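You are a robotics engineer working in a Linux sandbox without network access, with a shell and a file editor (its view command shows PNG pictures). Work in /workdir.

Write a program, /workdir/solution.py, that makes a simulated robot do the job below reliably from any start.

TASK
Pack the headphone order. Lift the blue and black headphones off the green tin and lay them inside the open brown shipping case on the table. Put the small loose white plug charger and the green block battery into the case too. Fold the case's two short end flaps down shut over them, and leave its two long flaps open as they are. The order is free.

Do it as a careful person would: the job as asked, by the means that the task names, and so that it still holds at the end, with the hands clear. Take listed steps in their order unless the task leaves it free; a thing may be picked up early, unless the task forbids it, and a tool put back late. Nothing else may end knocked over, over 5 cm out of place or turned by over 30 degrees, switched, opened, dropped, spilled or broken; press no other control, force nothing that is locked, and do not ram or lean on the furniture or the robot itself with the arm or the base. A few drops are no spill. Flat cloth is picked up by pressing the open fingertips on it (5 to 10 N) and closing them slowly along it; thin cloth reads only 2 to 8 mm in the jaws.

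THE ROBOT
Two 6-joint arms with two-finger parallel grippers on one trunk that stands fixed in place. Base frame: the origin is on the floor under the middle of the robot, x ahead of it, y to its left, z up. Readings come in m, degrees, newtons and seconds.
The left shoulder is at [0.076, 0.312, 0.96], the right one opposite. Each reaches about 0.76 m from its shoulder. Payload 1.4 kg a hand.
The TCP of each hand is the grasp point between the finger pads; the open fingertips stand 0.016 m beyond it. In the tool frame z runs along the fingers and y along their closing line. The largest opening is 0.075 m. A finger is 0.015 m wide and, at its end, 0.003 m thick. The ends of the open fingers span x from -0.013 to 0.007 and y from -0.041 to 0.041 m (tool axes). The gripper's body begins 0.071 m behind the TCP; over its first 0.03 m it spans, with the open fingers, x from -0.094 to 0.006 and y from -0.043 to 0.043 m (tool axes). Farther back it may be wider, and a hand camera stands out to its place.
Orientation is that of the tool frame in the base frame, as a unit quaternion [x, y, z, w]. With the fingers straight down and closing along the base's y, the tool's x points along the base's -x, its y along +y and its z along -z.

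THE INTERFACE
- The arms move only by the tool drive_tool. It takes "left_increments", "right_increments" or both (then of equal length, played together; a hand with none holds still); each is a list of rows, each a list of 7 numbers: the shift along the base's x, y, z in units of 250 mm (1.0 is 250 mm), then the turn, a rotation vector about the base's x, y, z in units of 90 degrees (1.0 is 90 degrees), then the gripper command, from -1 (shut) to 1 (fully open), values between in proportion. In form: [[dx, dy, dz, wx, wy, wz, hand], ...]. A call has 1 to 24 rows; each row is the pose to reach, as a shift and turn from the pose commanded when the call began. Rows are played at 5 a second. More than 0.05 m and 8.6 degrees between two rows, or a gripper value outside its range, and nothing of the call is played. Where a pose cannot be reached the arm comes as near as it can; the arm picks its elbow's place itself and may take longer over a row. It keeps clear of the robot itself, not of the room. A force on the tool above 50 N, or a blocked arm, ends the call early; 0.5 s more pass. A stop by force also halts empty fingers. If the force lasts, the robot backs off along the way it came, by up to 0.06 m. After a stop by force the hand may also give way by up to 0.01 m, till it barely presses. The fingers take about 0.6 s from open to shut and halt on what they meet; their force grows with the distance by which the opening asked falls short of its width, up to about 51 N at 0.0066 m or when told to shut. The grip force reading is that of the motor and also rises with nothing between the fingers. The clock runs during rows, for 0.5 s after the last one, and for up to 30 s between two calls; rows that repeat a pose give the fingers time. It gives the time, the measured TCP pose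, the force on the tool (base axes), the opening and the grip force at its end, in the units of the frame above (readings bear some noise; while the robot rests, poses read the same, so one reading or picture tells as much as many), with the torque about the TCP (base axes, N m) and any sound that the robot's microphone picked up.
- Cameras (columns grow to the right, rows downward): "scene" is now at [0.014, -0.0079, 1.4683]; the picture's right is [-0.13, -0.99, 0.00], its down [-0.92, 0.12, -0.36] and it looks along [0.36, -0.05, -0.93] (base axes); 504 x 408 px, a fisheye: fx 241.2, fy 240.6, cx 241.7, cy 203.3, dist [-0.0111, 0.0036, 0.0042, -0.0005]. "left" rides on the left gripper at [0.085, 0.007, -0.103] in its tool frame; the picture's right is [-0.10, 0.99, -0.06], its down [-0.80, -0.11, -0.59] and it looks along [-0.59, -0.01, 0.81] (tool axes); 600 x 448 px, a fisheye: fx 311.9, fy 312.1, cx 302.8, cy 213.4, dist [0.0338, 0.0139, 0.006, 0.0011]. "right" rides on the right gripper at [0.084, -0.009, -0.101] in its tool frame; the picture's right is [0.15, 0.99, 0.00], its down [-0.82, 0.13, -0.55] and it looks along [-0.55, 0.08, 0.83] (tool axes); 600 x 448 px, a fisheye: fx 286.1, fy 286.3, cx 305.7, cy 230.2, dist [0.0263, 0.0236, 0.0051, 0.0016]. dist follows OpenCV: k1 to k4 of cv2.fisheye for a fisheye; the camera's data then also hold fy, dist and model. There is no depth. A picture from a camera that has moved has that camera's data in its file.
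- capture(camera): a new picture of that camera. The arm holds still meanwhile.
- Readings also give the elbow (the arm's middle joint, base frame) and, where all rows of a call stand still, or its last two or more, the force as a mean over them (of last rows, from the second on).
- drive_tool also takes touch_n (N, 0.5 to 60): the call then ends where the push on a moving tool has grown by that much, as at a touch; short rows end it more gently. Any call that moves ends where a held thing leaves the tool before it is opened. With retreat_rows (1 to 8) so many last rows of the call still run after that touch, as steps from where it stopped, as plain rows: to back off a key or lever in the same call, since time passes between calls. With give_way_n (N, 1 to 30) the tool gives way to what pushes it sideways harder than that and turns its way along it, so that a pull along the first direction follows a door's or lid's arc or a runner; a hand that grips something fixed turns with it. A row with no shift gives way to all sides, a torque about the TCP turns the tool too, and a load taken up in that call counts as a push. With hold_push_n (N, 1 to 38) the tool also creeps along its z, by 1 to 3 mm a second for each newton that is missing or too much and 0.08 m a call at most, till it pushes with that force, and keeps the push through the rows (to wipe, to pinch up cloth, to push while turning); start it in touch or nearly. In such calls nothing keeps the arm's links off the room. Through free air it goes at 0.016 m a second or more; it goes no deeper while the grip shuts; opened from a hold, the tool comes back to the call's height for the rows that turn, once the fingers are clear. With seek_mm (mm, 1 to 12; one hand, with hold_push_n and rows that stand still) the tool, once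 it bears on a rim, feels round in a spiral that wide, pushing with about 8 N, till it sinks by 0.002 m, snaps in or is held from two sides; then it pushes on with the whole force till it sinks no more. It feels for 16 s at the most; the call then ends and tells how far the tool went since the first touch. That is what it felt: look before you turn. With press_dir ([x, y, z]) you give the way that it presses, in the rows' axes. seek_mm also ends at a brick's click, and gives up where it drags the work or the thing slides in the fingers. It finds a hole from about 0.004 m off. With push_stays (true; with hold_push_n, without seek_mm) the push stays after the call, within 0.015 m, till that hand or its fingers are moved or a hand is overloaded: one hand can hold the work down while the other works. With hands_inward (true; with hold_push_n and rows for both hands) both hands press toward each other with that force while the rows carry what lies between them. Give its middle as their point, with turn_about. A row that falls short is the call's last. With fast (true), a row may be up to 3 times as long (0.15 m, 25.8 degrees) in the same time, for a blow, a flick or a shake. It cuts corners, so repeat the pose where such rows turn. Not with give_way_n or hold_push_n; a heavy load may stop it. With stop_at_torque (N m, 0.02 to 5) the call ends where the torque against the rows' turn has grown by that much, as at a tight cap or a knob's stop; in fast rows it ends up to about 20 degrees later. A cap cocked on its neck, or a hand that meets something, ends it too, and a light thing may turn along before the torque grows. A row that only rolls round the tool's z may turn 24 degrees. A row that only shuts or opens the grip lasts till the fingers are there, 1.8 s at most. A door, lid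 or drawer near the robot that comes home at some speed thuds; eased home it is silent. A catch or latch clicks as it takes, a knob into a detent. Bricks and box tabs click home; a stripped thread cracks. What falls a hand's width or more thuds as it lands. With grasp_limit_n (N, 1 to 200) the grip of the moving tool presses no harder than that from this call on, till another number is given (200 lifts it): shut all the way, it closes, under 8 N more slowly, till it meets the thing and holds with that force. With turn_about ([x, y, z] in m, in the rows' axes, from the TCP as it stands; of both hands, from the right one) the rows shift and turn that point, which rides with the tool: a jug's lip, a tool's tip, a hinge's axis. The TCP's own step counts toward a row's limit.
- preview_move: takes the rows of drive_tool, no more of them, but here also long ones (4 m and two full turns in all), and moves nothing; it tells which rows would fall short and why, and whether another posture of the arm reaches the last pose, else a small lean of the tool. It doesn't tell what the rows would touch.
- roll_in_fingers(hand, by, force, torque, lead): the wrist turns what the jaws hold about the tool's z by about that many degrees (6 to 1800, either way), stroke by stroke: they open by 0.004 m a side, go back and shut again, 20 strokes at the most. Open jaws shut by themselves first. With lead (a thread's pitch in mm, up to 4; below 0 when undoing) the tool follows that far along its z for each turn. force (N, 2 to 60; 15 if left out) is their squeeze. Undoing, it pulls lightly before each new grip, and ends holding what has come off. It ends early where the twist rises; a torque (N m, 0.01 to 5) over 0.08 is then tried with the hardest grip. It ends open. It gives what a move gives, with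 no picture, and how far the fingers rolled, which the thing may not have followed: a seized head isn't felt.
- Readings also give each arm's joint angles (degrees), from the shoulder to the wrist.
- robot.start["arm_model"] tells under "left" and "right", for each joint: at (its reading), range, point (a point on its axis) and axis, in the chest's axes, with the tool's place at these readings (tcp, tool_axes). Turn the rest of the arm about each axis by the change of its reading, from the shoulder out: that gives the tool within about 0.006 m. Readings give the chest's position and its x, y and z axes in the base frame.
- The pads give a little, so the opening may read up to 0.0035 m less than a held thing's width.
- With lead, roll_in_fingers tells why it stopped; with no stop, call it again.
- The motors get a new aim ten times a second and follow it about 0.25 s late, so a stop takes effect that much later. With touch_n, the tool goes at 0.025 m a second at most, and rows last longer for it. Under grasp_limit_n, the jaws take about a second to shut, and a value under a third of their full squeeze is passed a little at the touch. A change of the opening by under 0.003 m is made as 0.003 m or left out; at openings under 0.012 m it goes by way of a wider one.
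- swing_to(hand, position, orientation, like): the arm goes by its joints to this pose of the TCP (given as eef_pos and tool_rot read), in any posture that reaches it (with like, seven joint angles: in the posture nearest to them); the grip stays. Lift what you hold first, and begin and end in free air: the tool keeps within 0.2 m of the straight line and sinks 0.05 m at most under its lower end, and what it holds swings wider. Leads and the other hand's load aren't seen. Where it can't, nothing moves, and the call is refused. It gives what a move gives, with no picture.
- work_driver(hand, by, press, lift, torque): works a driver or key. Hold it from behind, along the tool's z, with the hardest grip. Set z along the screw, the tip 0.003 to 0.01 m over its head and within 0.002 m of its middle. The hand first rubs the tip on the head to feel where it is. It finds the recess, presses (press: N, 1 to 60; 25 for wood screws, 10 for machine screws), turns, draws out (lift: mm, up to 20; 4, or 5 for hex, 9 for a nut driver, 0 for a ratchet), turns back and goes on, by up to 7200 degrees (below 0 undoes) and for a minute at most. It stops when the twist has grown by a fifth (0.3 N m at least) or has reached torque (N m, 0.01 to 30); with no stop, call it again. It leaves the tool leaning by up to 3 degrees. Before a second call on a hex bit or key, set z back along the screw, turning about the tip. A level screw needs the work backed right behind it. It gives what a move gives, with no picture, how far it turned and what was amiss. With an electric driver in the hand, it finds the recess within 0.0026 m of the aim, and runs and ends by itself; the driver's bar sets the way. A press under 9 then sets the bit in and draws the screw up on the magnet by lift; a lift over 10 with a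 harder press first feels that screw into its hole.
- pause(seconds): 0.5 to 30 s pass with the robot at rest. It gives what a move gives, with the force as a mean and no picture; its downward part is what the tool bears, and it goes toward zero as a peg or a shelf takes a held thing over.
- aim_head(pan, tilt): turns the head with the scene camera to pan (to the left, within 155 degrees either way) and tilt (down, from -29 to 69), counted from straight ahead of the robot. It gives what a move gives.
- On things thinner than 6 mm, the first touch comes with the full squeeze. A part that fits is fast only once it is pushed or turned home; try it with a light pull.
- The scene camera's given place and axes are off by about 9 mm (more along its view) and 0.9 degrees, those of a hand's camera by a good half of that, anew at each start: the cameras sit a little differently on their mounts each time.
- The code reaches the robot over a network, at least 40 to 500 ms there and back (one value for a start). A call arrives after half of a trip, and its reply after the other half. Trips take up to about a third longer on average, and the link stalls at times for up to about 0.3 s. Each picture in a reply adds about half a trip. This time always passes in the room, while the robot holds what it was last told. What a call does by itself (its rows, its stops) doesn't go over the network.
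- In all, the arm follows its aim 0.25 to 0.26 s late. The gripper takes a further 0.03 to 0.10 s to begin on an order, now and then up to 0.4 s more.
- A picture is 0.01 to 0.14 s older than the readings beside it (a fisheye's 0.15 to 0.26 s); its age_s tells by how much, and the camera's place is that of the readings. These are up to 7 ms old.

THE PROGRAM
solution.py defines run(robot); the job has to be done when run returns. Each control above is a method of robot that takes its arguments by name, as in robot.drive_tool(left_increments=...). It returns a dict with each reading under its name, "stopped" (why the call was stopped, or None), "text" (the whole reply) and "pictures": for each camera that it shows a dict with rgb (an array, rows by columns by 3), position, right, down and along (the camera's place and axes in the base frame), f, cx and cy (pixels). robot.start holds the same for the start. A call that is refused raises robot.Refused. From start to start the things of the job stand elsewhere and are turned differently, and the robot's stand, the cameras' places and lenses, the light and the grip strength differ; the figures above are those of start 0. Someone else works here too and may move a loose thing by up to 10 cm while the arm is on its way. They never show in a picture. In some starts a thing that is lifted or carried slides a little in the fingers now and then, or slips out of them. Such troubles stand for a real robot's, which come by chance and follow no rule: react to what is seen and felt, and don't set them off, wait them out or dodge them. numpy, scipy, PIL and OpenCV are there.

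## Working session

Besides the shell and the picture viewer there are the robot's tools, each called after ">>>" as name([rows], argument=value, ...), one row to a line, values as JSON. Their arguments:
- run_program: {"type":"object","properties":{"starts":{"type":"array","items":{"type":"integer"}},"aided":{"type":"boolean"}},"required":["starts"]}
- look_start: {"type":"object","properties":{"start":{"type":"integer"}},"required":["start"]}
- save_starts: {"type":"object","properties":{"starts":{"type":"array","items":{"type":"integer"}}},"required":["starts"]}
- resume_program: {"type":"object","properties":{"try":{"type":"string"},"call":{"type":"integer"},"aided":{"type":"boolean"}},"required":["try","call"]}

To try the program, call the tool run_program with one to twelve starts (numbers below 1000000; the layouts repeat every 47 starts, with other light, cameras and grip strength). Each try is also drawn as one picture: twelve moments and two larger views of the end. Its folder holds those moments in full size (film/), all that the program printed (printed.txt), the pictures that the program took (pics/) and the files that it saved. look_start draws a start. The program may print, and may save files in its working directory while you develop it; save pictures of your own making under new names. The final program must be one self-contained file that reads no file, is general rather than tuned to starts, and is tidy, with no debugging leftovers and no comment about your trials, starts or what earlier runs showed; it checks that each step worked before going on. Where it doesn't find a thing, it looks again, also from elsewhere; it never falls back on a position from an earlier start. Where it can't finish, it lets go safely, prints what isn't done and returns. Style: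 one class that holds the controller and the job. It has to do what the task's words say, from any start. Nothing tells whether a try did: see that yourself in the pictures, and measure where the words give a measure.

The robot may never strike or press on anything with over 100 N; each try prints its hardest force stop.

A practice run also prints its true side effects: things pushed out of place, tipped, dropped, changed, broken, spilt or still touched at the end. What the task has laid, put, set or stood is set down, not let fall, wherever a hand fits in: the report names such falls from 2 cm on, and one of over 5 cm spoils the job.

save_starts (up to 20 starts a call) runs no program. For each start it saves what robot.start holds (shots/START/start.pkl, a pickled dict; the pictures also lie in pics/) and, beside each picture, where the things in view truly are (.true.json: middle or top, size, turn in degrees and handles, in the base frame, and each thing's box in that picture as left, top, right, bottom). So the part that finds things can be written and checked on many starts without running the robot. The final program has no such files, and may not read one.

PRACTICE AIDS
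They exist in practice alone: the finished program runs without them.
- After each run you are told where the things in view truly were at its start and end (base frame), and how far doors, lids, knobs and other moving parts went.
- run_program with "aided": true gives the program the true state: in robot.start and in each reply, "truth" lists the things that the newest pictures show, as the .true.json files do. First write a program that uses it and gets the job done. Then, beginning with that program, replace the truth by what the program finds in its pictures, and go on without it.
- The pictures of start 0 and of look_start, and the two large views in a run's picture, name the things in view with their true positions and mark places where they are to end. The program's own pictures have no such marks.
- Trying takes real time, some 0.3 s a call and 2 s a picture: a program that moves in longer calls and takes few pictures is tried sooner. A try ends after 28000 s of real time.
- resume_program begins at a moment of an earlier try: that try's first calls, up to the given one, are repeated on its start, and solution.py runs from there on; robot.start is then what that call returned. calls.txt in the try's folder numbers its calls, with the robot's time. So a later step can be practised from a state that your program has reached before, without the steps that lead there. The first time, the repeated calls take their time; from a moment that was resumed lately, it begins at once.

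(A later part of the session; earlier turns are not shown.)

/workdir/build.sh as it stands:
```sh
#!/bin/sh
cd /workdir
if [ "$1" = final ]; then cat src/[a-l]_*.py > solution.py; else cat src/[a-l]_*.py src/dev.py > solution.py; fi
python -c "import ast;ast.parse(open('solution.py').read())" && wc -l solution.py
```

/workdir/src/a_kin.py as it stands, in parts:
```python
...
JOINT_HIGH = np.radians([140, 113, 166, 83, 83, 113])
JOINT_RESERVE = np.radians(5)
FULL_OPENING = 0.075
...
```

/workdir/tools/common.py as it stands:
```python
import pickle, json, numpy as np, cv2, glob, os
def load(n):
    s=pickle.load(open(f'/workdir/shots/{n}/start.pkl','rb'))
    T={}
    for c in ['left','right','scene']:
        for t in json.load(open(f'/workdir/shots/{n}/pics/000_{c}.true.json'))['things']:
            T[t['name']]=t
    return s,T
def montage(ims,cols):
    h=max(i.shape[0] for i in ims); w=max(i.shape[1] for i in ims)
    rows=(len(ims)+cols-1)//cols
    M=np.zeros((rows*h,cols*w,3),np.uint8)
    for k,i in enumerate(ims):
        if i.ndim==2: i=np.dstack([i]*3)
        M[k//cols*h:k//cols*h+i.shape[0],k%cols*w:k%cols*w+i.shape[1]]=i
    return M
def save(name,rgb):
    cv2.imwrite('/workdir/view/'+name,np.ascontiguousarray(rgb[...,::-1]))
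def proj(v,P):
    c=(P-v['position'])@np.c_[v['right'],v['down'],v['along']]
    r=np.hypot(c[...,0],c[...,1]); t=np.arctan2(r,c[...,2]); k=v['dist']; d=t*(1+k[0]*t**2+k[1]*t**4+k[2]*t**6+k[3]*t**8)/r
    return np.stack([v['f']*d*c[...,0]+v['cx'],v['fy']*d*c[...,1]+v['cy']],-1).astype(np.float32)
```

```bash
cd /workdir; cat src/h_find.py; cat tools/t_plan.py tools/lib.py tools/ed.py tools/lg.sh
```

```text
# ---------------------------------------------------------------- finding the things
# Length, width and height of a block of size 1 on each of its faces, the usual one first.
BLOCKS = {"battery": np.array([[0.0255, 0.0165, 0.043], [0.043, 0.0255, 0.0165], [0.043, 0.0165, 0.0255]]),
          "charger": np.array([[0.043, 0.035, 0.0245], [0.043, 0.0245, 0.035], [0.035, 0.0245, 0.043]])}
EXTENT = {"battery": np.array([0.02, 0.02, 0.02]), "charger": np.array([0.025, 0.025, 0.012]),
          "headphones": np.array([0.07, 0.07, 0.03])}
SPACE = np.vstack([CORNERS, CORNERS / 2])
BLUE, BLACK, GREEN, LIME = range(4)
SURE, FAIR = 0.55, 0.35
CLOSE = 0.47


def in_sight(view, case):
    """1 where a picture shows what lies on the table or in the case, unhidden by the hand or by cardboard."""
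    cols, rows = view.lens.size
    pixels = np.dstack(np.meshgrid(np.arange(1.5, cols, 4), np.arange(1.5, rows, 4)))
    covered = hidden(view.p, on_level(view, pixels, case.table + 0.04), case_boxes(case) + TRUNK[:1])
    return view.free * cv2.resize(1 - cv2.dilate(covered.astype(np.float32), disc(1)), (int(cols), int(rows)))


def classify(view, case):
    """Adds to a view its colour classes and its tones: brightness, tint, paleness and busyness.

    Lime is a green that is yellower than that of the print on the table.
    """
    light = cv2.GaussianBlur(np.log(view.grey), (0, 0), 0.8)
    share = np.exp(light - np.percentile(light[view.free > 0], 80))
    blue = ramp(view.blue, 0.15, 0.3) * ramp(view.blue - view.red, 0.25, 0.45)
    green = ramp(view.red, -0.05, -0.15) * ramp(view.blue, -0.04, -0.11)
    black = ramp(share, 0.45, 0.3) * ramp(view.red, -0.25, -0.12) * (1 - blue)
    pale = ramp(share, 0.35, 0.6) * ramp(np.abs(view.red - view.blue), 0.3, 0.2) * (1 - green)
    hue = np.divide(*(cv2.GaussianBlur(green * part, (0, 0), 2) - 1e-6 for part in (view.blue, view.red)))
    printed = np.clip(np.percentile(np.r_[hue[green * view.free > 0.9], 0.5], 40), 0.42, 0.6)
    view.classes = np.float32(np.dstack([blue, black, green, green * ramp(hue - printed, 0.03, 0.17)]))
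    view.tones = np.float32(np.dstack([light, cv2.GaussianBlur(view.red - view.blue, (0, 0), 1.5), pale,
                                       cv2.GaussianBlur(np.hypot(*np.gradient(light)), (0, 0), 1.5)]))
    view.sight = in_sight(view, case)
    return view


def shown(view, place, extent):
    """The share of a space round a place that a view shows."""
    return sample(view.sight, project(view, place + SPACE * extent)).mean()


def headphone_patches():
    """Points on the headphones, their outward areas and their colours."""
    patches, toe = [], yaw_matrix(CUP_TOE)
    for angle in np.arange(14) * np.pi / 7:
        ring = np.array([np.cos(angle), 0, np.sin(angle)])
        for side, colour in ((1, BLUE), (-1, BLACK)):
            axis = np.array([0, side, 0])
            for radius, offset, facing, area in ((1, 0.2, 0, 9e-5), (0.97, 0.6, 0.3, 9e-5),
                                                 (0.85, 0.9, 1.1, 11e-5), (0.5, 1, np.pi / 2, 14e-5)):
                patches.append((CUP + toe @ (CUP_HALF * (radius * ring + offset * axis)),
                                area * toe @ (np.cos(facing) * ring + np.sin(facing) * axis), colour))
    for k, (a, b) in enumerate(zip(BAND, BAND[1:])):
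        outward, (thick, high) = np.cross(UP, unit(b - a)), (0.005, 0.016) if k < 2 else (0.011, 0.026)
        for part in (1 / 6, 1 / 2, 5 / 6):
            for way, offset, width in ((UP, high * UP, thick), *((s * outward, s * thick * outward + z * high * UP, high / 2)
                                                                for s in (1, -1) for z in (0.5, -0.5))):
                patches.append((a + part * (b - a) + offset / 2, way * width * norm(b - a) / 3,
                                BLUE if k + part < 2.7 else BLACK))
    points, areas, colours = map(np.array, zip(*patches))
    return np.vstack([points, points * MIRROR]), np.vstack([areas, areas * MIRROR]), np.r_[colours, colours]


def block_patches(size, colour):
    face = np.array([[1, y, z] for y in np.linspace(-0.8, 0.8, 5) for z in np.linspace(-0.8, 0.8, 5)])
    points = np.vstack([np.roll(sign * face, k, 1) for k in range(3) for sign in (1, -1)][:5])
    return (points + UP) * size / 2, np.trunc(points) * size.prod() / size / len(face), np.full(len(points), colour)


def placed(u, points):
    """Points of a shape turned and sized by each sample (x, y, level, yaw, size), not yet shifted."""
    return points @ np.swapaxes(turn(u[:, 3:4] * UP), 1, 2) * u[:, 4, None, None]


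def cover(views, patches, u):
    """For each sample of a shape's pose, its area that has the right colour and its area in sight, in all views."""
    points, areas = placed(u, patches[0]) + u[:, None, :3], placed(u, patches[1]) * u[:, 4, None, None]
    right = seen = 0
    for view in views:
        ray, pixels = view.p - points, project(view, points)
        weight = np.maximum(np.einsum("ijk,ijk->ij", areas, ray), 0) * sample(view.sight, pixels)
        weight *= (norm(view.p - u[:, :3]) ** -3 * view.lens.f[0] ** 2)[:, None]
        right += (weight * sample(view.classes, pixels)[:, np.arange(points.shape[1]), patches[2]]).sum(1)
        seen += weight.sum(1)
    return right, seen


def best_pose(misfit, limits, count=1200):
    """The sample (x, y, level, yaw, size) of least misfit within limits, and that misfit."""
    return evolve(misfit, np.random.default_rng(0).uniform(*limits, (count, 5)), *limits, 8, count // 8)


def fit_patches(views, patches, limits, count=1200):
    """The pose of a coloured shape that suits the views best, and the share of it that has the right colour."""
    def misfit(u):
        right, seen = cover(views, patches, u)
        return 0.45 * seen - right

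    best = best_pose(misfit, limits, count)[0]
    right, seen = cover(views, patches, best[None])
    return best, right[0] / (seen[0] + 20)


def fit_headphones(views, limits, on_tin):
    """The headphones by their blue and black, and by whether the green of their tin shows within them."""
    points, areas, colours = headphone_patches()
    lift = on_tin * 2 * TIN_HALF[2]
    u, quality = fit_patches(views, (points + lift * UP, areas, colours), limits, 2400)
    within_ring = level_grid(u, 0.03, u[2] + lift, 0.004)
    green = [sample(ramp(view.red, -0.05, -0.13) * view.sight, project(view, within_ring)).mean() for view in views]
    quality -= 0.3 * abs(on_tin - ramp(max(green), 0.2, 0.4))
    return make_headphones(u + [0, 0, lift * u[4], 0, 0]), u, quality


def fit_battery(views, limits, size, on_print):
    """The battery by its green, which must not go on round it."""
    patches = block_patches(size, GREEN)
    u, quality = fit_patches(views, patches, limits)
    right, seen = cover(views, patches, np.array([u, u * [1, 1, 1, 1, 1.8] - [0, 0, 0.4 * size[2], 0, 0]]))
    quality -= 0.7 * (right[1] - right[0]) / (seen[1] - seen[0] + 20)
    quality *= 1 - 0.6 * on_print * (1 - cover(views, block_patches(size, LIME), u[None])[0][0] / (right[0] + 1))
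    return make_block("battery", np.r_[u[:4], u[4] * size]), u, quality


def charger_likeness(view, size, u):
    """For each sample of a pose, how much a view shows an even, pale top with darker edges, own tint and prongs."""
    along = np.linspace(-0.72, 0.72, 6)
    rim = np.vstack([np.c_[np.full(6, sign), along][:, ::order] for order in (1, -1) for sign in (1, -1)])
    foot, outward = (placed(u, np.c_[points, np.zeros(24)]) for points in (rim * size[:2] / 2, np.trunc(rim)))
    foot += u[:, None, :3]
    top = foot + u[:, 4, None, None] * size[2] * UP
    outline = np.where(((view.p - foot) * outward).sum(2, keepdims=True) > 0, foot, top)
    pins = [[size[0] / 2 + x, y, size[2] / 2] for y in (-0.009, 0.009, -0.019, 0.019) for x in (0.008, 0.011, 0.014)]

    def at(points):
        pixels = project(view, points)
        light, tint, pale, busy = np.moveaxis(sample(view.tones, pixels), -1, 0)
        return Rec(light=light, tint=tint, pale=pale, busy=busy, seen=sample(view.sight, pixels))

    def by_side(values):
        return np.sort((values * core.seen).reshape(-1, 4, 6).mean(2))

    core, inner, outer = (at(top + offset * outward) for offset in (-0.009, -0.0045, 0.0005))
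    rind, around = at(outline - 0.004 * outward), at(outline + 0.004 * outward)
    prongs = at(placed(u, np.array(pins)) + u[:, None, :3])
    edges = by_side(np.tanh((inner.light - outer.light) / 0.05) * outer.seen)
    warmer = np.tanh((np.minimum(rind.tint, core.tint + 0.005) - around.tint) / 0.015) * np.maximum(around.pale, 0.5)
    tinted = by_side(np.where(around.tint - core.tint > 0.15, 1.0, warmer) * around.seen)
    uneven = by_side(np.minimum(np.abs(core.light - inner.light) / 0.12, 1) + 1 - core.pale)
    busy = (np.tanh(prongs.busy / 0.04) * prongs.seen).reshape(-1, 4, 3).mean(2)
    return (edges @ [0.2, 0.2, 0.12, 0.08] + tinted @ [0.14, 0.16, 0.16, 0.1] - 0.6 * uneven.mean(1)
            + 0.08 * (busy[:, :2].min(1) - busy[:, 2:].mean(1)))


def fit_charger(views, limits, size):
    u, misfit = best_pose(lambda x: -np.mean([charger_likeness(view, size, x) for view in views], 0), limits)
    return make_block("charger", np.r_[u[:4], u[4] * size]), u, -misfit


def fit_thing(name, views, case, stance, guess, freedom):
    """A thing in one of its stances, within some freedom of a guess of (x, y, level, yaw, size)."""
    limits, outside = np.array([guess - freedom, guess + freedom]), not within(case, guess[:3])
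    if name == "headphones":
        thing, u, quality = fit_headphones(views, limits, outside and stance == 0)
    elif name == "battery":
        thing, u, quality = fit_battery(views, limits, BLOCKS[name][stance], outside)
    else:
        thing, u, quality = fit_charger(views, limits, BLOCKS[name][stance])
    shares = np.array([shown(view, thing.middle, EXTENT[name]) for view in views])
    close = sum(norm(view.p - thing.middle) < CLOSE and share > 0.6 for view, share in zip(views, shares))
    return Rec(**vars(thing), u=u, stance=stance, quality=quality * (0.6 + 0.4 * shares.max()), close=close)


def ring_kernel(radius, width):
    """Weights along a ring, and the directions to its middle."""
    offsets = np.mgrid[-20:21, -20:21]
    distance = np.hypot(*offsets) + 1e-9
    weights = np.exp(-((distance - radius) / width) ** 2)
    return weights / weights.sum(), -offsets / distance


def thing_cue(name, view, pixels, step):
    """How much the pixels of a level grid look like a thing's middle."""
    blue, _, green, lime = cv2.split(sample(view.classes * view.sight[..., None], pixels))
    if name == "headphones":
        return cv2.filter2D(blue, -1, ring_kernel(0.078 / step, 0.02 / step)[0])
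    if name == "battery":
        return cv2.GaussianBlur(0.25 * green + 0.75 * lime, (0, 0), 0.006 / step)
    light, tint, pale, _ = cv2.split(sample(view.tones, pixels))
    seen, slope = sample(view.sight, pixels), np.array(np.gradient(light))
    slope *= seen / (np.hypot(*slope) + 0.02)
    ring, directions = ring_kernel(0.02 / step, 0.005 / step)
    inward = sum(cv2.filter2D(part, -1, ring * direction) for part, direction in zip(slope, directions))
    plain = cv2.erode(pale * seen, disc(1)) + 1e-4
    near, wide = (cv2.GaussianBlur(tint * plain, (0, 0), s) / cv2.GaussianBlur(plain, (0, 0), s)
                  for s in (0.007 / step, 0.025 / step))
    return (inward + 0.25 * np.tanh((near - wide) / 0.012)) * cv2.erode(pale, disc(0.009 / step))


def sharpness(view, grid, pixels):
    """How well a view shows each point of a level grid."""
    return sample(view.sight, pixels) * np.clip(0.35 * (view.p - grid)[..., 2] / norm(view.p - grid) ** 2, 0, 1) ** 2


def work_area(table, grid):
    return (over_table(table, grid) > -0.01) & ((grid - table.corner) @ table.axes[:, 0] < 0.5)


def likely_places(name, views, case, table):
    """The places in the work area that look most like a thing."""
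    step, height, count = (0.006, 0.08, 2) if name == "headphones" else (0.002, 0.023, 5)
    grid = level_grid(case.foot, 0.6, case.table + height, step)
    total, seen = 0, 0.3
    for view in views:
        pixels = project(view, grid)
        weight = sharpness(view, grid, pixels)
        total, seen = total + weight * thing_cue(name, view, pixels, step), seen + weight
    score = total / seen * work_area(table, grid)
    peak = (score == ndimage.maximum_filter(score, 25)) & (score > max(0.3 * score.max(), 0.004))
    return grid[peak][np.argsort(-score[peak])[:count]]


def find_thing(name, views, case, table):
    """The best fit of a thing anywhere in the work area, to the two newest views of its place."""
    def fit(place, stance):
        seen = [view for view in views if shown(view, place, EXTENT[name]) > 0.6]
        seen = sorted(seen, key=lambda view: norm(view.p - place) < CLOSE - 0.02)[-2:]
        seen = seen or [max(views, key=lambda view: shown(view, place, EXTENT[name]))]
        reach, level = 0.05 if name == "headphones" else 0.015, case.table + FLOOR * within(case, place)
        return fit_thing(name, seen, case, stance, np.r_[place[:2], level, 0, 1.05], [reach, reach, 0.002, 3.5, 0.17])

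    found = sorted((fit(place, 0) for place in likely_places(name, views, case, table)), key=lambda t: -t.quality)
    found += [fit(thing.middle, stance) for thing in found[:2] for stance in (1, 2)[:1 + (name in BLOCKS)]]
    return max(found, key=lambda thing: thing.quality - 0.08 * bool(thing.stance), default=Rec(quality=0, close=0))


def least_seen(views, case, table, near, tried):
    """The part of the work area that the views show worst, rather near a place and not among those tried."""
    grid = level_grid(case.foot, 0.6, case.table + 0.02, 0.01)
    wanting = work_area(table, grid) * np.exp(-(norm(grid - near) / 0.4) ** 2)
    for view in views:
        wanting *= 1 - 0.8 * sharpness(view, grid, project(view, grid))
    for place in tried:
        wanting *= ramp(norm((grid - place)[..., :2]), 0.05, 0.15)
    return grid.reshape(-1, 3)[cv2.GaussianBlur(wanting, (0, 0), 3).argmax()]
from lib import *
def best(case,th,k,tin,kept):
    t=th[k]; boxes=case_boxes(case)+TRUNK[:1]+[b for j,x in th.items() if j!=k for b in x.boxes]; ps=[]
    for h in HANDS:
        for g in t.grips:
            for f in (0,np.pi):
                p=plan_transfer(TURRET[h],t,g,g.across+f,case,boxes,[table_box(case.table),tin],kept); p.hand=h; ps.append(p)
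    return min(ps,key=lambda p:p.cost)
for n in map(int,sys.argv[1:]):
    s,T=load(n); case=true_case(T); th=true_things(T); tin=tin_box(th['headphones']); o=f'{n:2d}'; t0=time.time()
    ph=best(case,th,'headphones',tin,[]); o+=' %5.1f'%ph.cost
    for k in list(th)[::-1]:
        p=best(case,th,k,tin,ph.laid.boxes if k!='headphones' else [])
        if p.cost>1e5: o+=' | none'; continue
        th[k]=p.laid; d=np.degrees(p.u)
        o+=' | %s %s %4.1f (%.1f) t%3d l%3d w%3d s%2d'%(k[0],p.hand[0],p.cost,p.taken,d[0],d[1],d[2],norm(d[8:]))
    print(o,'%.1fs'%(time.time()-t0),flush=True)
import sys,os,time; sys.path.insert(0,'/workdir/tools')
os.environ['OPENBLAS_NUM_THREADS']='1'
from common import *
for f in sorted(glob.glob('/workdir/src/[a-j]_*.py'))+['/workdir/src/probe_base.py']:
    exec(compile(open(f).read(),f,'exec'))
np.set_printoptions(precision=3,suppress=True,linewidth=200,legacy='1.25')
def getviews(run):
    V,T=pickle.load(open(f'/workdir/runs/{run}/views.pkl','rb')); out=[]
    for v in V:
        w=read_picture(v); w.camera=v['cam']; w.tag=v['tag']; w.st=v['st']
        if w.camera!='scene':
            w.tcp=np.array(w.st[w.camera+'_eef_pos']); w.tool=Rotation.from_quat(w.st[w.camera+'_tool_rot']).as_matrix()
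            w.opening=w.st[w.camera+'_opening']
        out.append(w)
    return out,T
def prep(V):
    for cam in set(v.camera for v in V):
        vs=[v for v in V if v.camera==cam]; cs=np.array([colour_cast(v.rgb) for v in vs]); w=cs[:,0]-cs[:,2]
        cast=np.median(cs[w<w.min()+0.12],0)
        for v in vs:
            develop(v,cast); v.slack=np.zeros(6); v.read=Rec(lens=v.lens,p=v.p,R=v.R)
            if cam=='scene': v.free=free_sight(v.lens)
            else:
                v.mount=Rec(lens=v.lens,p=v.tool.T@(v.p-v.tcp),R=v.tool.T@v.R); v.free=free_sight(v.lens,v.mount,v.opening,14); v.read=v.mount; v.q=inverse(TURRET[cam],v.tcp,v.tool)[0]
def draw(v,case=None,m=None,k=1):
    im=(v.rgb*(0.6+0.4*v.free[...,None])).astype(np.uint8)
    if k!=1: im=cv2.resize(im,None,fx=k,fy=k,interpolation=cv2.INTER_CUBIC)
    if case is not None:
        i,px,t,n,o,_=visible_edges(v,case)
        for p,oo in zip(px,o): cv2.circle(im,tuple(np.int32(np.round((p+.5)*k-.5))),1,(255,0,0) if oo else (0,0,255),-1)
    if m is not None:
        for p in m.pixels: cv2.circle(im,tuple(np.int32(np.round((p+.5)*k-.5))),1,(0,255,0),-1)
    return im
def calviews(n):
    V,T=getviews(f'006_start{n}'); prep(V); cv,cal,ps=pickle.load(open(f'/workdir/runs/006_start{n}/ba.pkl','rb'))
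    for v,(p,R,s) in zip(V,ps):
        v.p,v.R,v.slack=p,R,s
        if v.camera!='scene': v.free=free_sight(v.lens,shifted(v.read,cal[v.camera][9:]),v.opening,6)
    tc=true_case(T); fl=round((cv[3]-tc.yaw)/np.pi)%2; cv[8:]=np.roll(tc.v[8:],2*fl)
    return V,T,make_case(cv),cal
def crop(v,P,r,size=150,pts=None,img=None):
    c=project(v,np.array(P)); k=size/2/(r*v.lens.f[0]/norm(P-v.p))
    im=cv2.warpAffine(v.rgb if img is None else img,np.array([[k,0,size/2-k*c[0]],[0,k,size/2-k*c[1]]]),(size,size),flags=cv2.INTER_CUBIC)
    if pts is not None:
        for p in (project(v,pts)-c)*k+size/2: cv2.circle(im,tuple(np.int32(np.round(p))),1,(255,0,0),-1)
    return im
def sees(v,case,P): return sample(v.free,project(v,np.array([P])))[0]>0.9 and not hidden(v.p,np.array([P]),case_boxes(case))[0]
def true_things(T):
    o={}
    if 'headphones' in T:
        t=T['headphones']; s=t['size'][1]/0.168; o['headphones']=make_headphones([*t['centre'][:2],t['centre'][2]-0.0325*s,np.radians(t['yaw']+90),s])
    if 'plug charger' in T:
        t=T['plug charger']; L,W,H=t['size']; y=np.radians(t['yaw']); c=np.array(t['centre'])-heading(y)*0.15*L
        o['charger']=make_block('charger',[*c[:2],t['foot_top_z'][0],y,0.7*L,W,H])
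    if 'block battery' in T:
        t=T['block battery']; o['battery']=make_block('battery',[*t['centre'][:2],t['foot_top_z'][0],np.radians(t['yaw']),*t['size']])
    return o

def runviews(run):
    out=[]
    for d in pickle.load(open(f'/workdir/runs/{run}/views.pkl','rb')):
        v=Rec(**d); v.free=v.free.astype(np.float32); develop(v,v.cast); v.slack=np.zeros(6); out.append(v)
        if v.case is not None: v.case=make_case(v.case)
    return out
import os; os.chdir('/workdir')
def sub(f,a,b):
    f='src/'+f; s=open(f).read(); assert s.count(a)==1,(f,a,s.count(a)); open(f,'w').write(s.replace(a,b))
def between(f,a,b,new):
    f='src/'+f; s=open(f).read(); i=s.index(a); k=s.index(b,i) if b else len(s); open(f,'w').write(s[:i]+new+s[k:])
#!/bin/sh
# compact log
grep -v -E '^> (photograph|settle|look_at|travel|best_push|best_tow|best_transfer|room_for|locate|confirm|approach|last_look)|^< (plan_pack|look_at|approach|room_for|locate)' /workdir/runs/$1/log.txt | cut -c1-${2:-210}
```

```bash
cd /workdir; sed -i 's/JOINT_RESERVE = np.radians(5)/JOINT_RESERVE = np.radians(3)/' src/a_kin.py; ./build.sh; cd tools; (timeout 560 python t_plan.py $(seq 0 2 46) > /tmp/p0.txt 2>&1 &) ; timeout 560 python t_plan.py $(seq 1 2 46) > /tmp/p1.txt 2>&1; sleep 10; sort -n /tmp/p0.txt /tmp/p1.txt
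```

```text
1900 solution.py
 0   0.3 | b r  1.8 (1.3) t-34 l -6 w-17 s17 | c r 11.9 (0.3) t-30 l  0 w  0 s 9 | h l  1.2 (0.6) t  6 l -1 w  1 s10 2.5s
 1   3.0 | b r  0.1 (0.1) t-33 l  0 w  1 s 8 | c r  0.5 (0.4) t-40 l -2 w-16 s 4 | h l  3.6 (0.2) t-42 l -3 w  1 s 4 2.0s
 2   0.8 | b l  0.5 (0.3) t-43 l  1 w -2 s 7 | c r  7.2 (1.0) t-16 l -5 w-22 s26 | h l  3.4 (0.4) t -3 l -4 w  7 s14 2.0s
 3   0.1 | b r  0.4 (0.4) t 41 l -5 w  4 s 4 | c r  0.3 (0.2) t-33 l -4 w  5 s 3 | h l  0.3 (0.0) t -7 l  1 w  0 s 6 2.5s
 4   1.6 | b r  0.2 (0.2) t-44 l -5 w  0 s 0 | c r  2.4 (1.3) t-41 l 10 w-24 s41 | h r  1.6 (0.3) t-36 l  0 w  1 s24 3.2s
 5   2.0 | b r  0.0 (0.0) t-22 l  0 w  0 s 2 | h r  2.1 (0.4) t-71 l -2 w  0 s19 2.2s
 6   1.6 | b r  0.6 (0.1) t -1 l -1 w  4 s26 | c l  0.7 (0.4) t-44 l  5 w  0 s 0 | h l  4.0 (1.3) t-16 l  2 w 13 s28 1.9s
 7  12.3 | b r  0.1 (0.0) t 16 l -2 w -1 s 0 | c r  0.2 (0.1) t-34 l  0 w  1 s 3 | h l  5.8 (1.1) t-61 l  0 w 10 s39 2.2s
 8   1.6 | h r  1.6 (0.6) t-23 l  0 w -1 s14 1.6s
 9   1.7 | b l  0.1 (0.1) t-33 l -1 w  0 s 2 | c r 12.8 (0.5) t-45 l  0 w -3 s21 | h l  2.1 (1.0) t-61 l  2 w  2 s12 1.6s
10  11.9 | b r  0.7 (0.3) t-47 l  3 w  0 s 8 | c r 11.4 (0.6) t-40 l -6 w 19 s 4 | h l 12.0 (0.4) t-40 l -4 w  3 s 2 1.3s
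11   1.0 | b r  0.0 (0.0) t-20 l  0 w  0 s 2 | c r  1.2 (0.3) t  1 l -1 w  2 s 6 | h l  1.1 (0.3) t-15 l -4 w  1 s 6 1.8s
12   2.4 | b r  4.5 (0.4) t  6 l  2 w -5 s33 | c r 13.5 (0.4) t-38 l -3 w -1 s 5 | h l  2.4 (0.7) t-33 l -2 w  0 s17 1.9s
13   2.5 | b r  0.3 (0.0) t  4 l  0 w  0 s11 | h l  3.4 (1.2) t-38 l  9 w  0 s40 1.1s
14   0.1 | b r  0.8 (0.8) t-32 l  4 w 10 s 2 | c r  0.3 (0.1) t-18 l  0 w  0 s11 | h l  0.2 (0.1) t-22 l  0 w  0 s 0 2.2s
15   2.1 | b r  0.8 (0.8) t 17 l-12 w -1 s 2 | h l  2.4 (0.4) t  3 l  0 w  2 s10 2.2s
16   4.4 | b r  0.1 (0.1) t  3 l -3 w -2 s 2 | c r  0.1 (0.1) t-33 l  0 w  0 s 5 | h l  3.7 (0.2) t-45 l  1 w  1 s 2 1.4s
17   4.4 | c r  0.1 (0.1) t-33 l  0 w  0 s 3 | h l  4.1 (0.5) t-34 l -2 w  3 s 7 0.8s
18   6.0 | b r  1.6 (1.5) t-48 l  1 w -8 s10 | c r  1.2 (0.4) t 37 l  3 w-10 s14 | h l 12.4 (0.5) t-41 l  5 w  5 s 4 1.8s
19   0.2 | b r  0.3 (0.3) t-48 l -1 w  2 s 1 | c r  0.5 (0.4) t-43 l -6 w 10 s 5 | h l  0.7 (0.2) t -8 l  3 w -1 s 1 2.1s
20   0.6 | b l  0.4 (0.3) t-12 l -6 w  5 s12 | c r  1.9 (0.4) t-43 l -5 w 11 s 1 | h l  1.3 (0.1) t  0 l  0 w -3 s 9 1.9s
21  11.7 | b r  0.2 (0.2) t-33 l -1 w -4 s 4 | c r  3.1 (2.1) t -2 l-10 w-11 s26 | h l 11.9 (0.2) t-55 l  1 w  2 s 7 1.9s
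22   2.1 | b l  0.3 (0.3) t-46 l -3 w  2 s 1 | c r  1.6 (0.7) t-14 l  4 w -5 s24 | h l  2.8 (0.7) t -2 l -4 w  5 s23 2.1s
23   2.7 | b r  0.2 (0.1) t 16 l  0 w -1 s 9 | c r  1.6 (0.6) t-44 l  0 w-10 s13 | h l  4.2 (0.5) t-20 l -4 w  2 s34 1.9s
24   0.7 | b r  3.3 (3.3) t  3 l-19 w-13 s 4 | c r  0.6 (0.3) t-12 l -3 w -5 s 4 | h l  2.2 (0.2) t-19 l  0 w -3 s10 3.4s
25   0.1 | b r  0.2 (0.2) t-44 l -2 w  0 s 5 | c r  0.6 (0.3) t  4 l -3 w  4 s 4 | h l  1.2 (0.2) t  9 l -4 w  0 s 2 2.8s
26   1.1 | b l  2.9 (2.2) t 16 l -2 w-17 s20 | c r  2.6 (0.5) t-41 l  3 w -8 s 9 | h l  3.6 (0.1) t-19 l  0 w  0 s15 2.3s
27   0.1 | b r  0.1 (0.0) t -3 l -3 w  0 s 0 | c r  2.7 (0.1) t -8 l  1 w  4 s25 | h l  0.9 (0.4) t 10 l -2 w  0 s 3 2.2s
28   0.2 | b r  0.5 (0.4) t -7 l  0 w -9 s 6 | c r  2.2 (0.3) t -9 l -1 w -9 s19 | h l  2.4 (0.2) t-12 l -1 w -4 s12 2.1s
29   0.6 | b r  0.0 (0.0) t  0 l  0 w  0 s 1 | c r  1.5 (0.8) t-43 l -7 w 14 s18 | h l  1.1 (0.1) t  0 l  3 w -1 s 2 2.6s
30   0.9 | b r 11.0 (0.2) t-35 l -5 w  3 s15 | c l 17.5 (17.4) t-39 l 10 w-10 s 7 | h l  1.4 (0.5) t-52 l -1 w  4 s19 2.6s
31   5.6 | b r  0.1 (0.1) t 25 l -1 w -1 s 1 | c r  0.9 (0.8) t-21 l  1 w-22 s13 | h l  5.3 (0.7) t-49 l  2 w  1 s 4 1.9s
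32   0.7 | b l  0.2 (0.1) t-43 l -2 w  1 s 2 | c r  2.2 (0.9) t-29 l  0 w-21 s24 | h l  1.7 (0.3) t -6 l  2 w  0 s15 1.9s
33   0.6 | b r  0.1 (0.1) t-33 l -1 w  2 s 6 | c r  2.1 (0.3) t-30 l  2 w 10 s12 | h l  0.9 (0.2) t-10 l  1 w  4 s18 1.9s
34   1.7 | b r  0.2 (0.1) t-41 l  0 w -2 s 1 | c r  1.8 (0.7) t 38 l -1 w 14 s24 | h l  5.5 (0.2) t-15 l  3 w  0 s32 2.0s
35   1.8 | b r  0.7 (0.7) t-46 l -9 w  1 s 2 | c r  0.7 (0.2) t  6 l  0 w  4 s18 | h l  1.6 (0.1) t -3 l -2 w -1 s10 1.7s
36   0.3 | b r  0.1 (0.0) t-23 l  0 w -1 s 2 | c r  0.4 (0.2) t-40 l  0 w  0 s 9 | h l  0.4 (0.1) t-23 l  0 w  0 s 6 2.0s
37   1.9 | b r  0.9 (0.3) t -1 l -8 w  0 s21 | c r  6.7 (0.4) t-24 l  0 w  8 s18 | h l  2.7 (0.8) t-50 l  3 w  3 s 6 1.4s
38   1.1 | b r  0.0 (0.0) t  0 l  0 w  0 s 2 | c r  1.7 (0.5) t-33 l  0 w -6 s12 | h l  1.2 (0.1) t-10 l  0 w -1 s13 2.1s
39  13.5 | b r 11.5 (2.6) t-43 l 19 w-22 s32 | c r 14.4 (2.5) t-46 l -9 w 27 s12 | h l 13.5 (0.7) t-48 l -3 w  2 s 2 1.8s
40  11.8 | b r 10.8 (8.7) t 43 l -6 w -5 s30 | c r 16.5 (2.4) t-44 l 15 w-27 s31 | h l 14.2 (0.5) t-48 l -2 w  0 s 2 1.2s
41  11.9 | b r 12.1 (0.3) t-33 l  2 w 10 s28 | c r 16.6 (0.3) t-37 l -4 w -5 s 7 | h l 12.1 (0.2) t-46 l  0 w -1 s 3 1.5s
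42   3.4 | b r  0.1 (0.1) t 32 l -2 w  1 s 3 | c r  0.6 (0.4) t-17 l -5 w  8 s15 | h l  3.7 (0.5) t-50 l  4 w  3 s13 1.9s
43   0.5 | b r  0.0 (0.0) t 13 l  0 w  1 s 2 | h l  0.7 (0.1) t  1 l  1 w  2 s13 1.2s
44   0.5 | b l  0.1 (0.1) t-23 l  0 w -3 s 1 | c l  4.4 (4.0) t-28 l-10 w 23 s16 | h l  0.5 (0.2) t-32 l  1 w  1 s11 2.2s
45   2.5 | b r  0.1 (0.1) t-23 l -1 w  2 s 4 | c r  2.1 (0.8) t 28 l -7 w  8 s25 | h l  6.0 (0.2) t-10 l -2 w -1 s33 1.6s
46   0.3 | b l  7.2 (7.1) t-51 l 19 w -5 s 4 | c l 25.2 (24.7) t-49 l-20 w 22 s 7 | h l  0.9 (0.5) t -3 l  2 w  4 s17 1.9s
```

>>> run_program(starts=[7,0,3,5], aided=true)

```text
start 7: the program ran to its end; ended at 542 s after 209 calls; force stops 0; side effects: none; picture: runs/009_start7/film.png
truly, at the start (base frame, m): headphones middle [0.752, 0.097, 0.792], turned -124.0 degrees; case top [0.518, -0.049, 0.716], turned 142.0 degrees; plug charger middle [0.382, -0.262, 0.722], turned -5.0 degrees; empty shipping case middle [0.518, -0.049, 0.761], turned 142.0 degrees; block battery middle [0.293, -0.204, 0.733], turned -55.0 degrees; empty shipping case right flap middle [0.386, 0.055, 0.858], turned to 33.5 degrees (shut -90.0, open 60.0); empty shipping case left flap middle [0.662, -0.162, 0.84], turned to 58.9 degrees (shut -90.0, open 60.0); empty shipping case back flap middle [0.426, -0.165, 0.854], turned to 45.1 degrees (shut -90.0, open 60.0); granite tile middle [0.608, -0.387, 0.718], turned -178.0 degrees
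truly, at the end (base frame, m): headphones middle [0.54, -0.072, 0.749], turned -110.0 degrees; case top [0.514, -0.047, 0.716], turned 141.0 degrees; plug charger middle [0.457, -0.006, 0.727], turned 124.0 degrees; empty shipping case middle [0.514, -0.047, 0.761], turned 141.0 degrees; block battery middle [0.517, -0.071, 0.738], turned 117.0 degrees; empty shipping case right flap middle [0.45, 0.004, 0.812], turned to -90.0 degrees (shut -90.0, open 60.0); empty shipping case left flap middle [0.578, -0.098, 0.812], turned to -90.0 degrees (shut -90.0, open 60.0); speaker carton middle [0.358, -0.788, 1.334], turned -132.0 degrees; speaker carton middle [0.365, -0.711, 0.939], turned -144.0 degrees
truly, parts that move: empty shipping case right flap turns from -90 (shut) to 60 (open) degrees: 33.5 at the start, -90 to 34.2 on the way, -90 at the end; empty shipping case left flap turns from -90 (shut) to 60 (open) degrees: 58.9 at the start, -90 to 59.2 on the way, -90 at the end; empty shipping case back flap turns from -90 (shut) to 60 (open) degrees: 45.1 at the start, 45.1 to 46.2 on the way, 46.2 at the end; empty shipping case front flap turns from -90 (shut) to 60 (open) degrees: 45.1 at the start, 45.1 to 46 on the way, 46 at the end; music player minus button slides from 0 (shut) to 1 (open) mm: -0 at the start, -0 to -0 on the way, -0 at the end; music player play button slides from 0 (shut) to 1 (open) mm: -0 at the start, -0 to -0 on the way, -0 at the end; music player plus button slides from 0 (shut) to 1 (open) mm: -0 at the start, -0 to -0 on the way, -0 at the end; spray bottle trigger turns from 0 (shut) to 20 (open) degrees: -0 at the start, -0 to -0 on the way, -0 at the end
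The order is packed and the end flaps are shut.

start 0: the program ran to its end; ended at 463 s after 196 calls; force stops 0; side effects: none; picture: runs/009_start0/film.png
truly, at the start (base frame, m): headphones middle [0.554, 0.327, 0.797], turned -75.0 degrees; case top [0.593, 0.051, 0.719], turned -8.0 degrees; plug charger middle [0.513, -0.238, 0.725], turned 0.0 degrees; empty shipping case middle [0.593, 0.051, 0.765], turned -8.0 degrees; block battery middle [0.507, -0.188, 0.736], turned 132.0 degrees; empty shipping case right flap middle [0.778, 0.025, 0.847], turned to 57.2 degrees (shut -90.0, open 60.0); empty shipping case left flap middle [0.438, 0.073, 0.87], turned to 18.1 degrees (shut -90.0, open 60.0); empty shipping case front flap middle [0.572, -0.099, 0.86], turned to 45.1 degrees (shut -90.0, open 60.0); biscuit tin lid middle [0.554, 0.327, 0.758], turned -75.0 degrees
truly, at the end (base frame, m): headphones middle [0.627, 0.04, 0.753], turned -42.0 degrees; case top [0.592, 0.035, 0.719], turned -11.0 degrees; plug charger middle [0.62, 0.032, 0.731], turned 31.0 degrees; empty shipping case middle [0.592, 0.035, 0.765], turned -11.0 degrees; block battery middle [0.66, 0.071, 0.727], turned 108.0 degrees; empty shipping case right flap middle [0.674, 0.019, 0.817], turned to -90.0 degrees (shut -90.0, open 60.0); empty shipping case left flap middle [0.511, 0.052, 0.817], turned to -90.0 degrees (shut -90.0, open 60.0)
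truly, parts that move: empty shipping case right flap turns from -90 (shut) to 60 (open) degrees: 57.2 at the start, -90 to 57.5 on the way, -90 at the end; empty shipping case left flap turns from -90 (shut) to 60 (open) degrees: 18.1 at the start, -90 to 23.3 on the way, -90 at the end; empty shipping case front flap turns from -90 (shut) to 60 (open) degrees: 45.1 at the start, 45.1 to 45.7 on the way, 45.7 at the end; empty shipping case back flap turns from -90 (shut) to 60 (open) degrees: 45.1 at the start, 45.1 to 45.7 on the way, 45.7 at the end; music player minus button slides from 0 (shut) to 1 (open) mm: -0 at the start, -0 to -0 on the way, -0 at the end; music player plus button slides from 0 (shut) to 1 (open) mm: -0 at the start, -0 to -0 on the way, -0 at the end; music player play button slides from 0 (shut) to 1 (open) mm: -0 at the start, -0 to -0 on the way, -0 at the end; spray bottle trigger turns from 0 (shut) to 20 (open) degrees: -0 at the start, -0 to -0 on the way, -0 at the end
The order is packed and the end flaps are shut.

start 3: the program ran to its end; ended at 377 s after 152 calls; force stops 0; side effects: none; picture: runs/009_start3/film.png
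truly, at the start (base frame, m): headphones middle [0.511, 0.427, 0.89], turned -73.0 degrees; case top [0.428, 0.074, 0.802], turned 102.0 degrees; plug charger middle [0.448, -0.187, 0.809], turned -147.0 degrees; empty shipping case middle [0.428, 0.074, 0.854], turned 102.0 degrees; block battery middle [0.319, -0.146, 0.821], turned -169.0 degrees; empty shipping case right flap middle [0.389, 0.252, 0.972], turned to 22.8 degrees (shut -90.0, open 60.0); empty shipping case left flap middle [0.468, -0.114, 0.967], turned to 32.6 degrees (shut -90.0, open 60.0); biscuit tin lid middle [0.511, 0.427, 0.846], turned -73.0 degrees; biscuit tin middle [0.511, 0.427, 0.823], turned -73.0 degrees; empty shipping case back flap middle [0.26, 0.037, 0.962], turned to 45.2 degrees (shut -90.0, open 60.0); empty shipping case front flap middle [0.595, 0.11, 0.962], turned to 45.0 degrees (shut -90.0, open 60.0); music player minus button middle [0.557, 0.716, 0.812], slid to -0.0 (shut 0.0, open 0.001)
truly, at the end (base frame, m): headphones middle [0.465, 0.032, 0.84], turned -117.0 degrees; case top [0.43, 0.078, 0.802], turned 103.0 degrees; plug charger middle [0.464, 0.038, 0.815], turned 136.0 degrees; empty shipping case middle [0.43, 0.078, 0.854], turned 103.0 degrees; block battery middle [0.371, 0.074, 0.828], turned -135.0 degrees; empty shipping case right flap middle [0.409, 0.17, 0.913], turned to -90.0 degrees (shut -90.0, open 60.0); empty shipping case left flap middle [0.451, -0.014, 0.913], turned to -90.0 degrees (shut -90.0, open 60.0)
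truly, parts that move: empty shipping case right flap turns from -90 (shut) to 60 (open) degrees: 22.8 at the start, -90 to 22.8 on the way, -90 at the end; empty shipping case left flap turns from -90 (shut) to 60 (open) degrees: 32.6 at the start, -90 to 32.6 on the way, -90 at the end; empty shipping case back flap turns from -90 (shut) to 60 (open) degrees: 45.2 at the start, 45.2 to 45.5 on the way, 45.5 at the end; empty shipping case front flap turns from -90 (shut) to 60 (open) degrees: 45 at the start, 45 to 45.3 on the way, 45.3 at the end; music player minus button slides from 0 (shut) to 1 (open) mm: -0 at the start, -0 to -0 on the way, -0 at the end; sound meter hold button slides from 0 (shut) to 1 (open) mm: -0 at the start, -0 to -0 on the way, -0 at the end; sound meter power button slides from 0 (shut) to 1 (open) mm: -0 at the start, -0 to -0 on the way, -0 at the end; music player play button slides from 0 (shut) to 1 (open) mm: -0 at the start, -0 to -0 on the way, -0 at the end
The order is packed and the end flaps are shut.

start 5: the program ran to its end; ended at 483 s after 207 calls; force stops 0; side effects: none; picture: runs/009_start5/film.png
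truly, at the start (base frame, m): headphones middle [0.614, 0.122, 0.907], turned -82.0 degrees; case top [0.584, -0.188, 0.817], turned -164.0 degrees; empty shipping case middle [0.584, -0.188, 0.87], turned -164.0 degrees; block battery middle [0.488, -0.621, 0.837], turned 141.0 degrees; empty shipping case right flap middle [0.377, -0.246, 0.969], turned to 53.7 degrees (shut -90.0, open 60.0); empty shipping case left flap middle [0.775, -0.135, 0.985], turned to 33.5 degrees (shut -90.0, open 60.0); empty shipping case front flap middle [0.537, -0.018, 0.981], turned to 45.1 degrees (shut -90.0, open 60.0); empty shipping case back flap middle [0.631, -0.358, 0.981], turned to 45.1 degrees (shut -90.0, open 60.0); biscuit tin lid middle [0.613, 0.122, 0.862], turned -82.0 degrees; biscuit tin middle [0.613, 0.122, 0.838], turned -82.0 degrees; music player middle [0.658, 0.417, 0.818], turned 6.0 degrees; pine board middle [0.414, 0.619, 0.821], turned -84.0 degrees; audio lead middle [0.693, 0.565, 0.817]; black speaker middle [0.814, 0.227, 0.838], turned -69.0 degrees
truly, at the end (base frame, m): headphones middle [0.635, -0.143, 0.856], turned -16.0 degrees; case top [0.583, -0.176, 0.817], turned -162.0 degrees; plug charger middle [0.622, -0.158, 0.83], turned -134.0 degrees; empty shipping case middle [0.583, -0.176, 0.87], turned -162.0 degrees; block battery middle [0.59, -0.214, 0.843], turned 163.0 degrees; empty shipping case right flap middle [0.49, -0.206, 0.931], turned to -90.0 degrees (shut -90.0, open 60.0); empty shipping case left flap middle [0.675, -0.146, 0.931], turned to -90.0 degrees (shut -90.0, open 60.0)
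truly, parts that move: empty shipping case right flap turns from -90 (shut) to 60 (open) degrees: 53.7 at the start, -90 to 53.8 on the way, -90 at the end; empty shipping case left flap turns from -90 (shut) to 60 (open) degrees: 33.5 at the start, -90 to 33.6 on the way, -90 at the end; empty shipping case front flap turns from -90 (shut) to 60 (open) degrees: 45.1 at the start, 45.1 to 45.7 on the way, 45.7 at the end; empty shipping case back flap turns from -90 (shut) to 60 (open) degrees: 45.1 at the start, 45.1 to 45.7 on the way, 45.7 at the end; music player play button slides from 0 (shut) to 2 (open) mm: -0 at the start, -0 to -0 on the way, -0 at the end; music player minus button slides from 0 (shut) to 2 (open) mm: -0 at the start, -0 to -0 on the way, -0 at the end; music player plus button slides from 0 (shut) to 2 (open) mm: -0 at the start, -0 to -0 on the way, -0 at the end
Setback: the headphones cannot be seen where expected.
The order is packed and the end flaps are shut.
```

View /workdir/runs/009_start5/film.png

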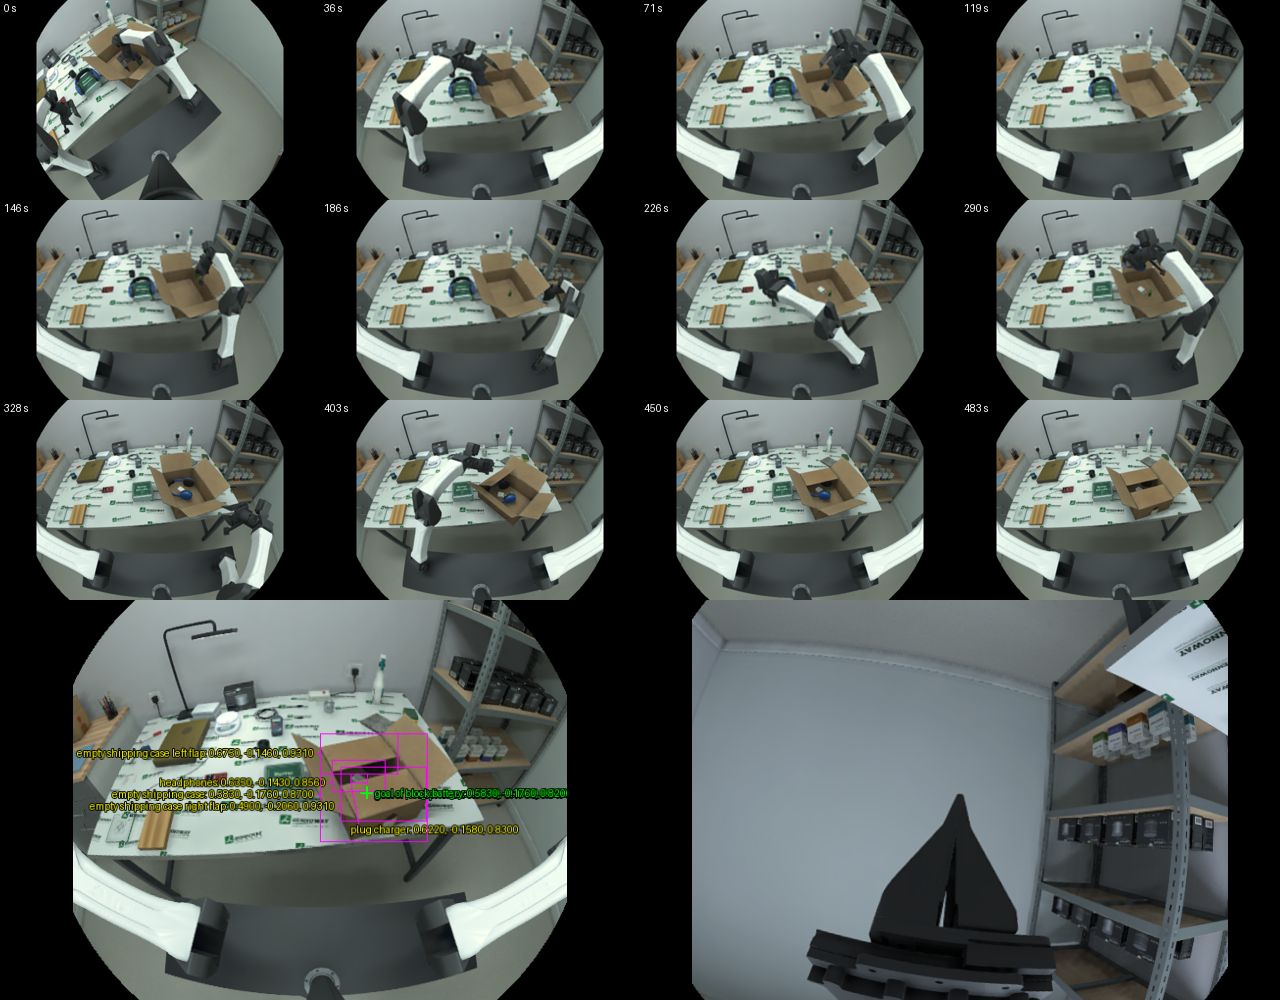

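```bash
cd /workdir; for r in 7 0 3 5; do echo == $r; grep -E "^!|thud|sound|last look|cpu|out of reach" runs/009_start$r/log.txt | cut -c1-260; done
```

```text
== 7
  last look {name=headphones u=[ 0.756  0.093  0.715 -0.619  1.004] v=[ 0.756  0.093  0.765 -0.619  1.004] quality=0.805 stance=0 close=1}
   #176 right 5 t 457.0 [0.4205, -0.1506, 0.8293] F [1.1, 0.0, 2.9] open 0.0 0.0  ['heard: thud']
   #205 left 15 t 532.0 [0.5027, 0.0415, 0.8209] F [-3.3, 1.8, 2.7] open 0.0 0.1  ['heard: thud']
cpu 45.072387746
== 0
  last look {name=headphones u=[0.551 0.327 0.719 0.239 0.979] v=[0.551 0.327 0.769 0.239 0.979] quality=0.840 stance=0 close=1}
   #162 right 4 t 380.2 [0.5977, -0.0537, 0.8422] F [-2.5, -1.4, 3.5] open 0.0 0.6  ['heard: thud']
cpu 33.048317788
== 3
  last look {name=headphones u=[0.507 0.431 0.801 0.305 1.104] v=[0.507 0.431 0.857 0.305 1.104] quality=0.825 stance=0 close=1}
   #148 left 11 t 367.1 [0.483, 0.1688, 0.925] F [-1.3, 0.0, 1.5] open 0.0 0.1  ['heard: thud']
cpu 29.747132249
== 5
  last look {name=headphones u=[0.592 0.131 0.817 0.301 1.162] v=[0.592 0.131 0.875 0.301 1.162] quality=0.798 stance=0 close=1}
! last_look the headphones cannot be seen where expected
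! take the headphones cannot be seen where expected
! pack the headphones cannot be seen where expected
  last look {name=headphones u=[0.619 0.127 0.816 0.11  1.141] v=[0.619 0.127 0.873 0.11  1.141] quality=0.770 stance=0 close=1}
   #178 left 7 t 413.1 [0.5914, -0.1257, 0.9403] F [-7.3, 5.8, -1.0] open 0.0 0.0  ['heard: thud']
   #203 right 12 t 474.7 [0.5252, -0.2528, 0.9453] F [-6.7, -0.5, -1.3] open 0.0 42.9  ['heard: thud']
cpu 38.592934343
```

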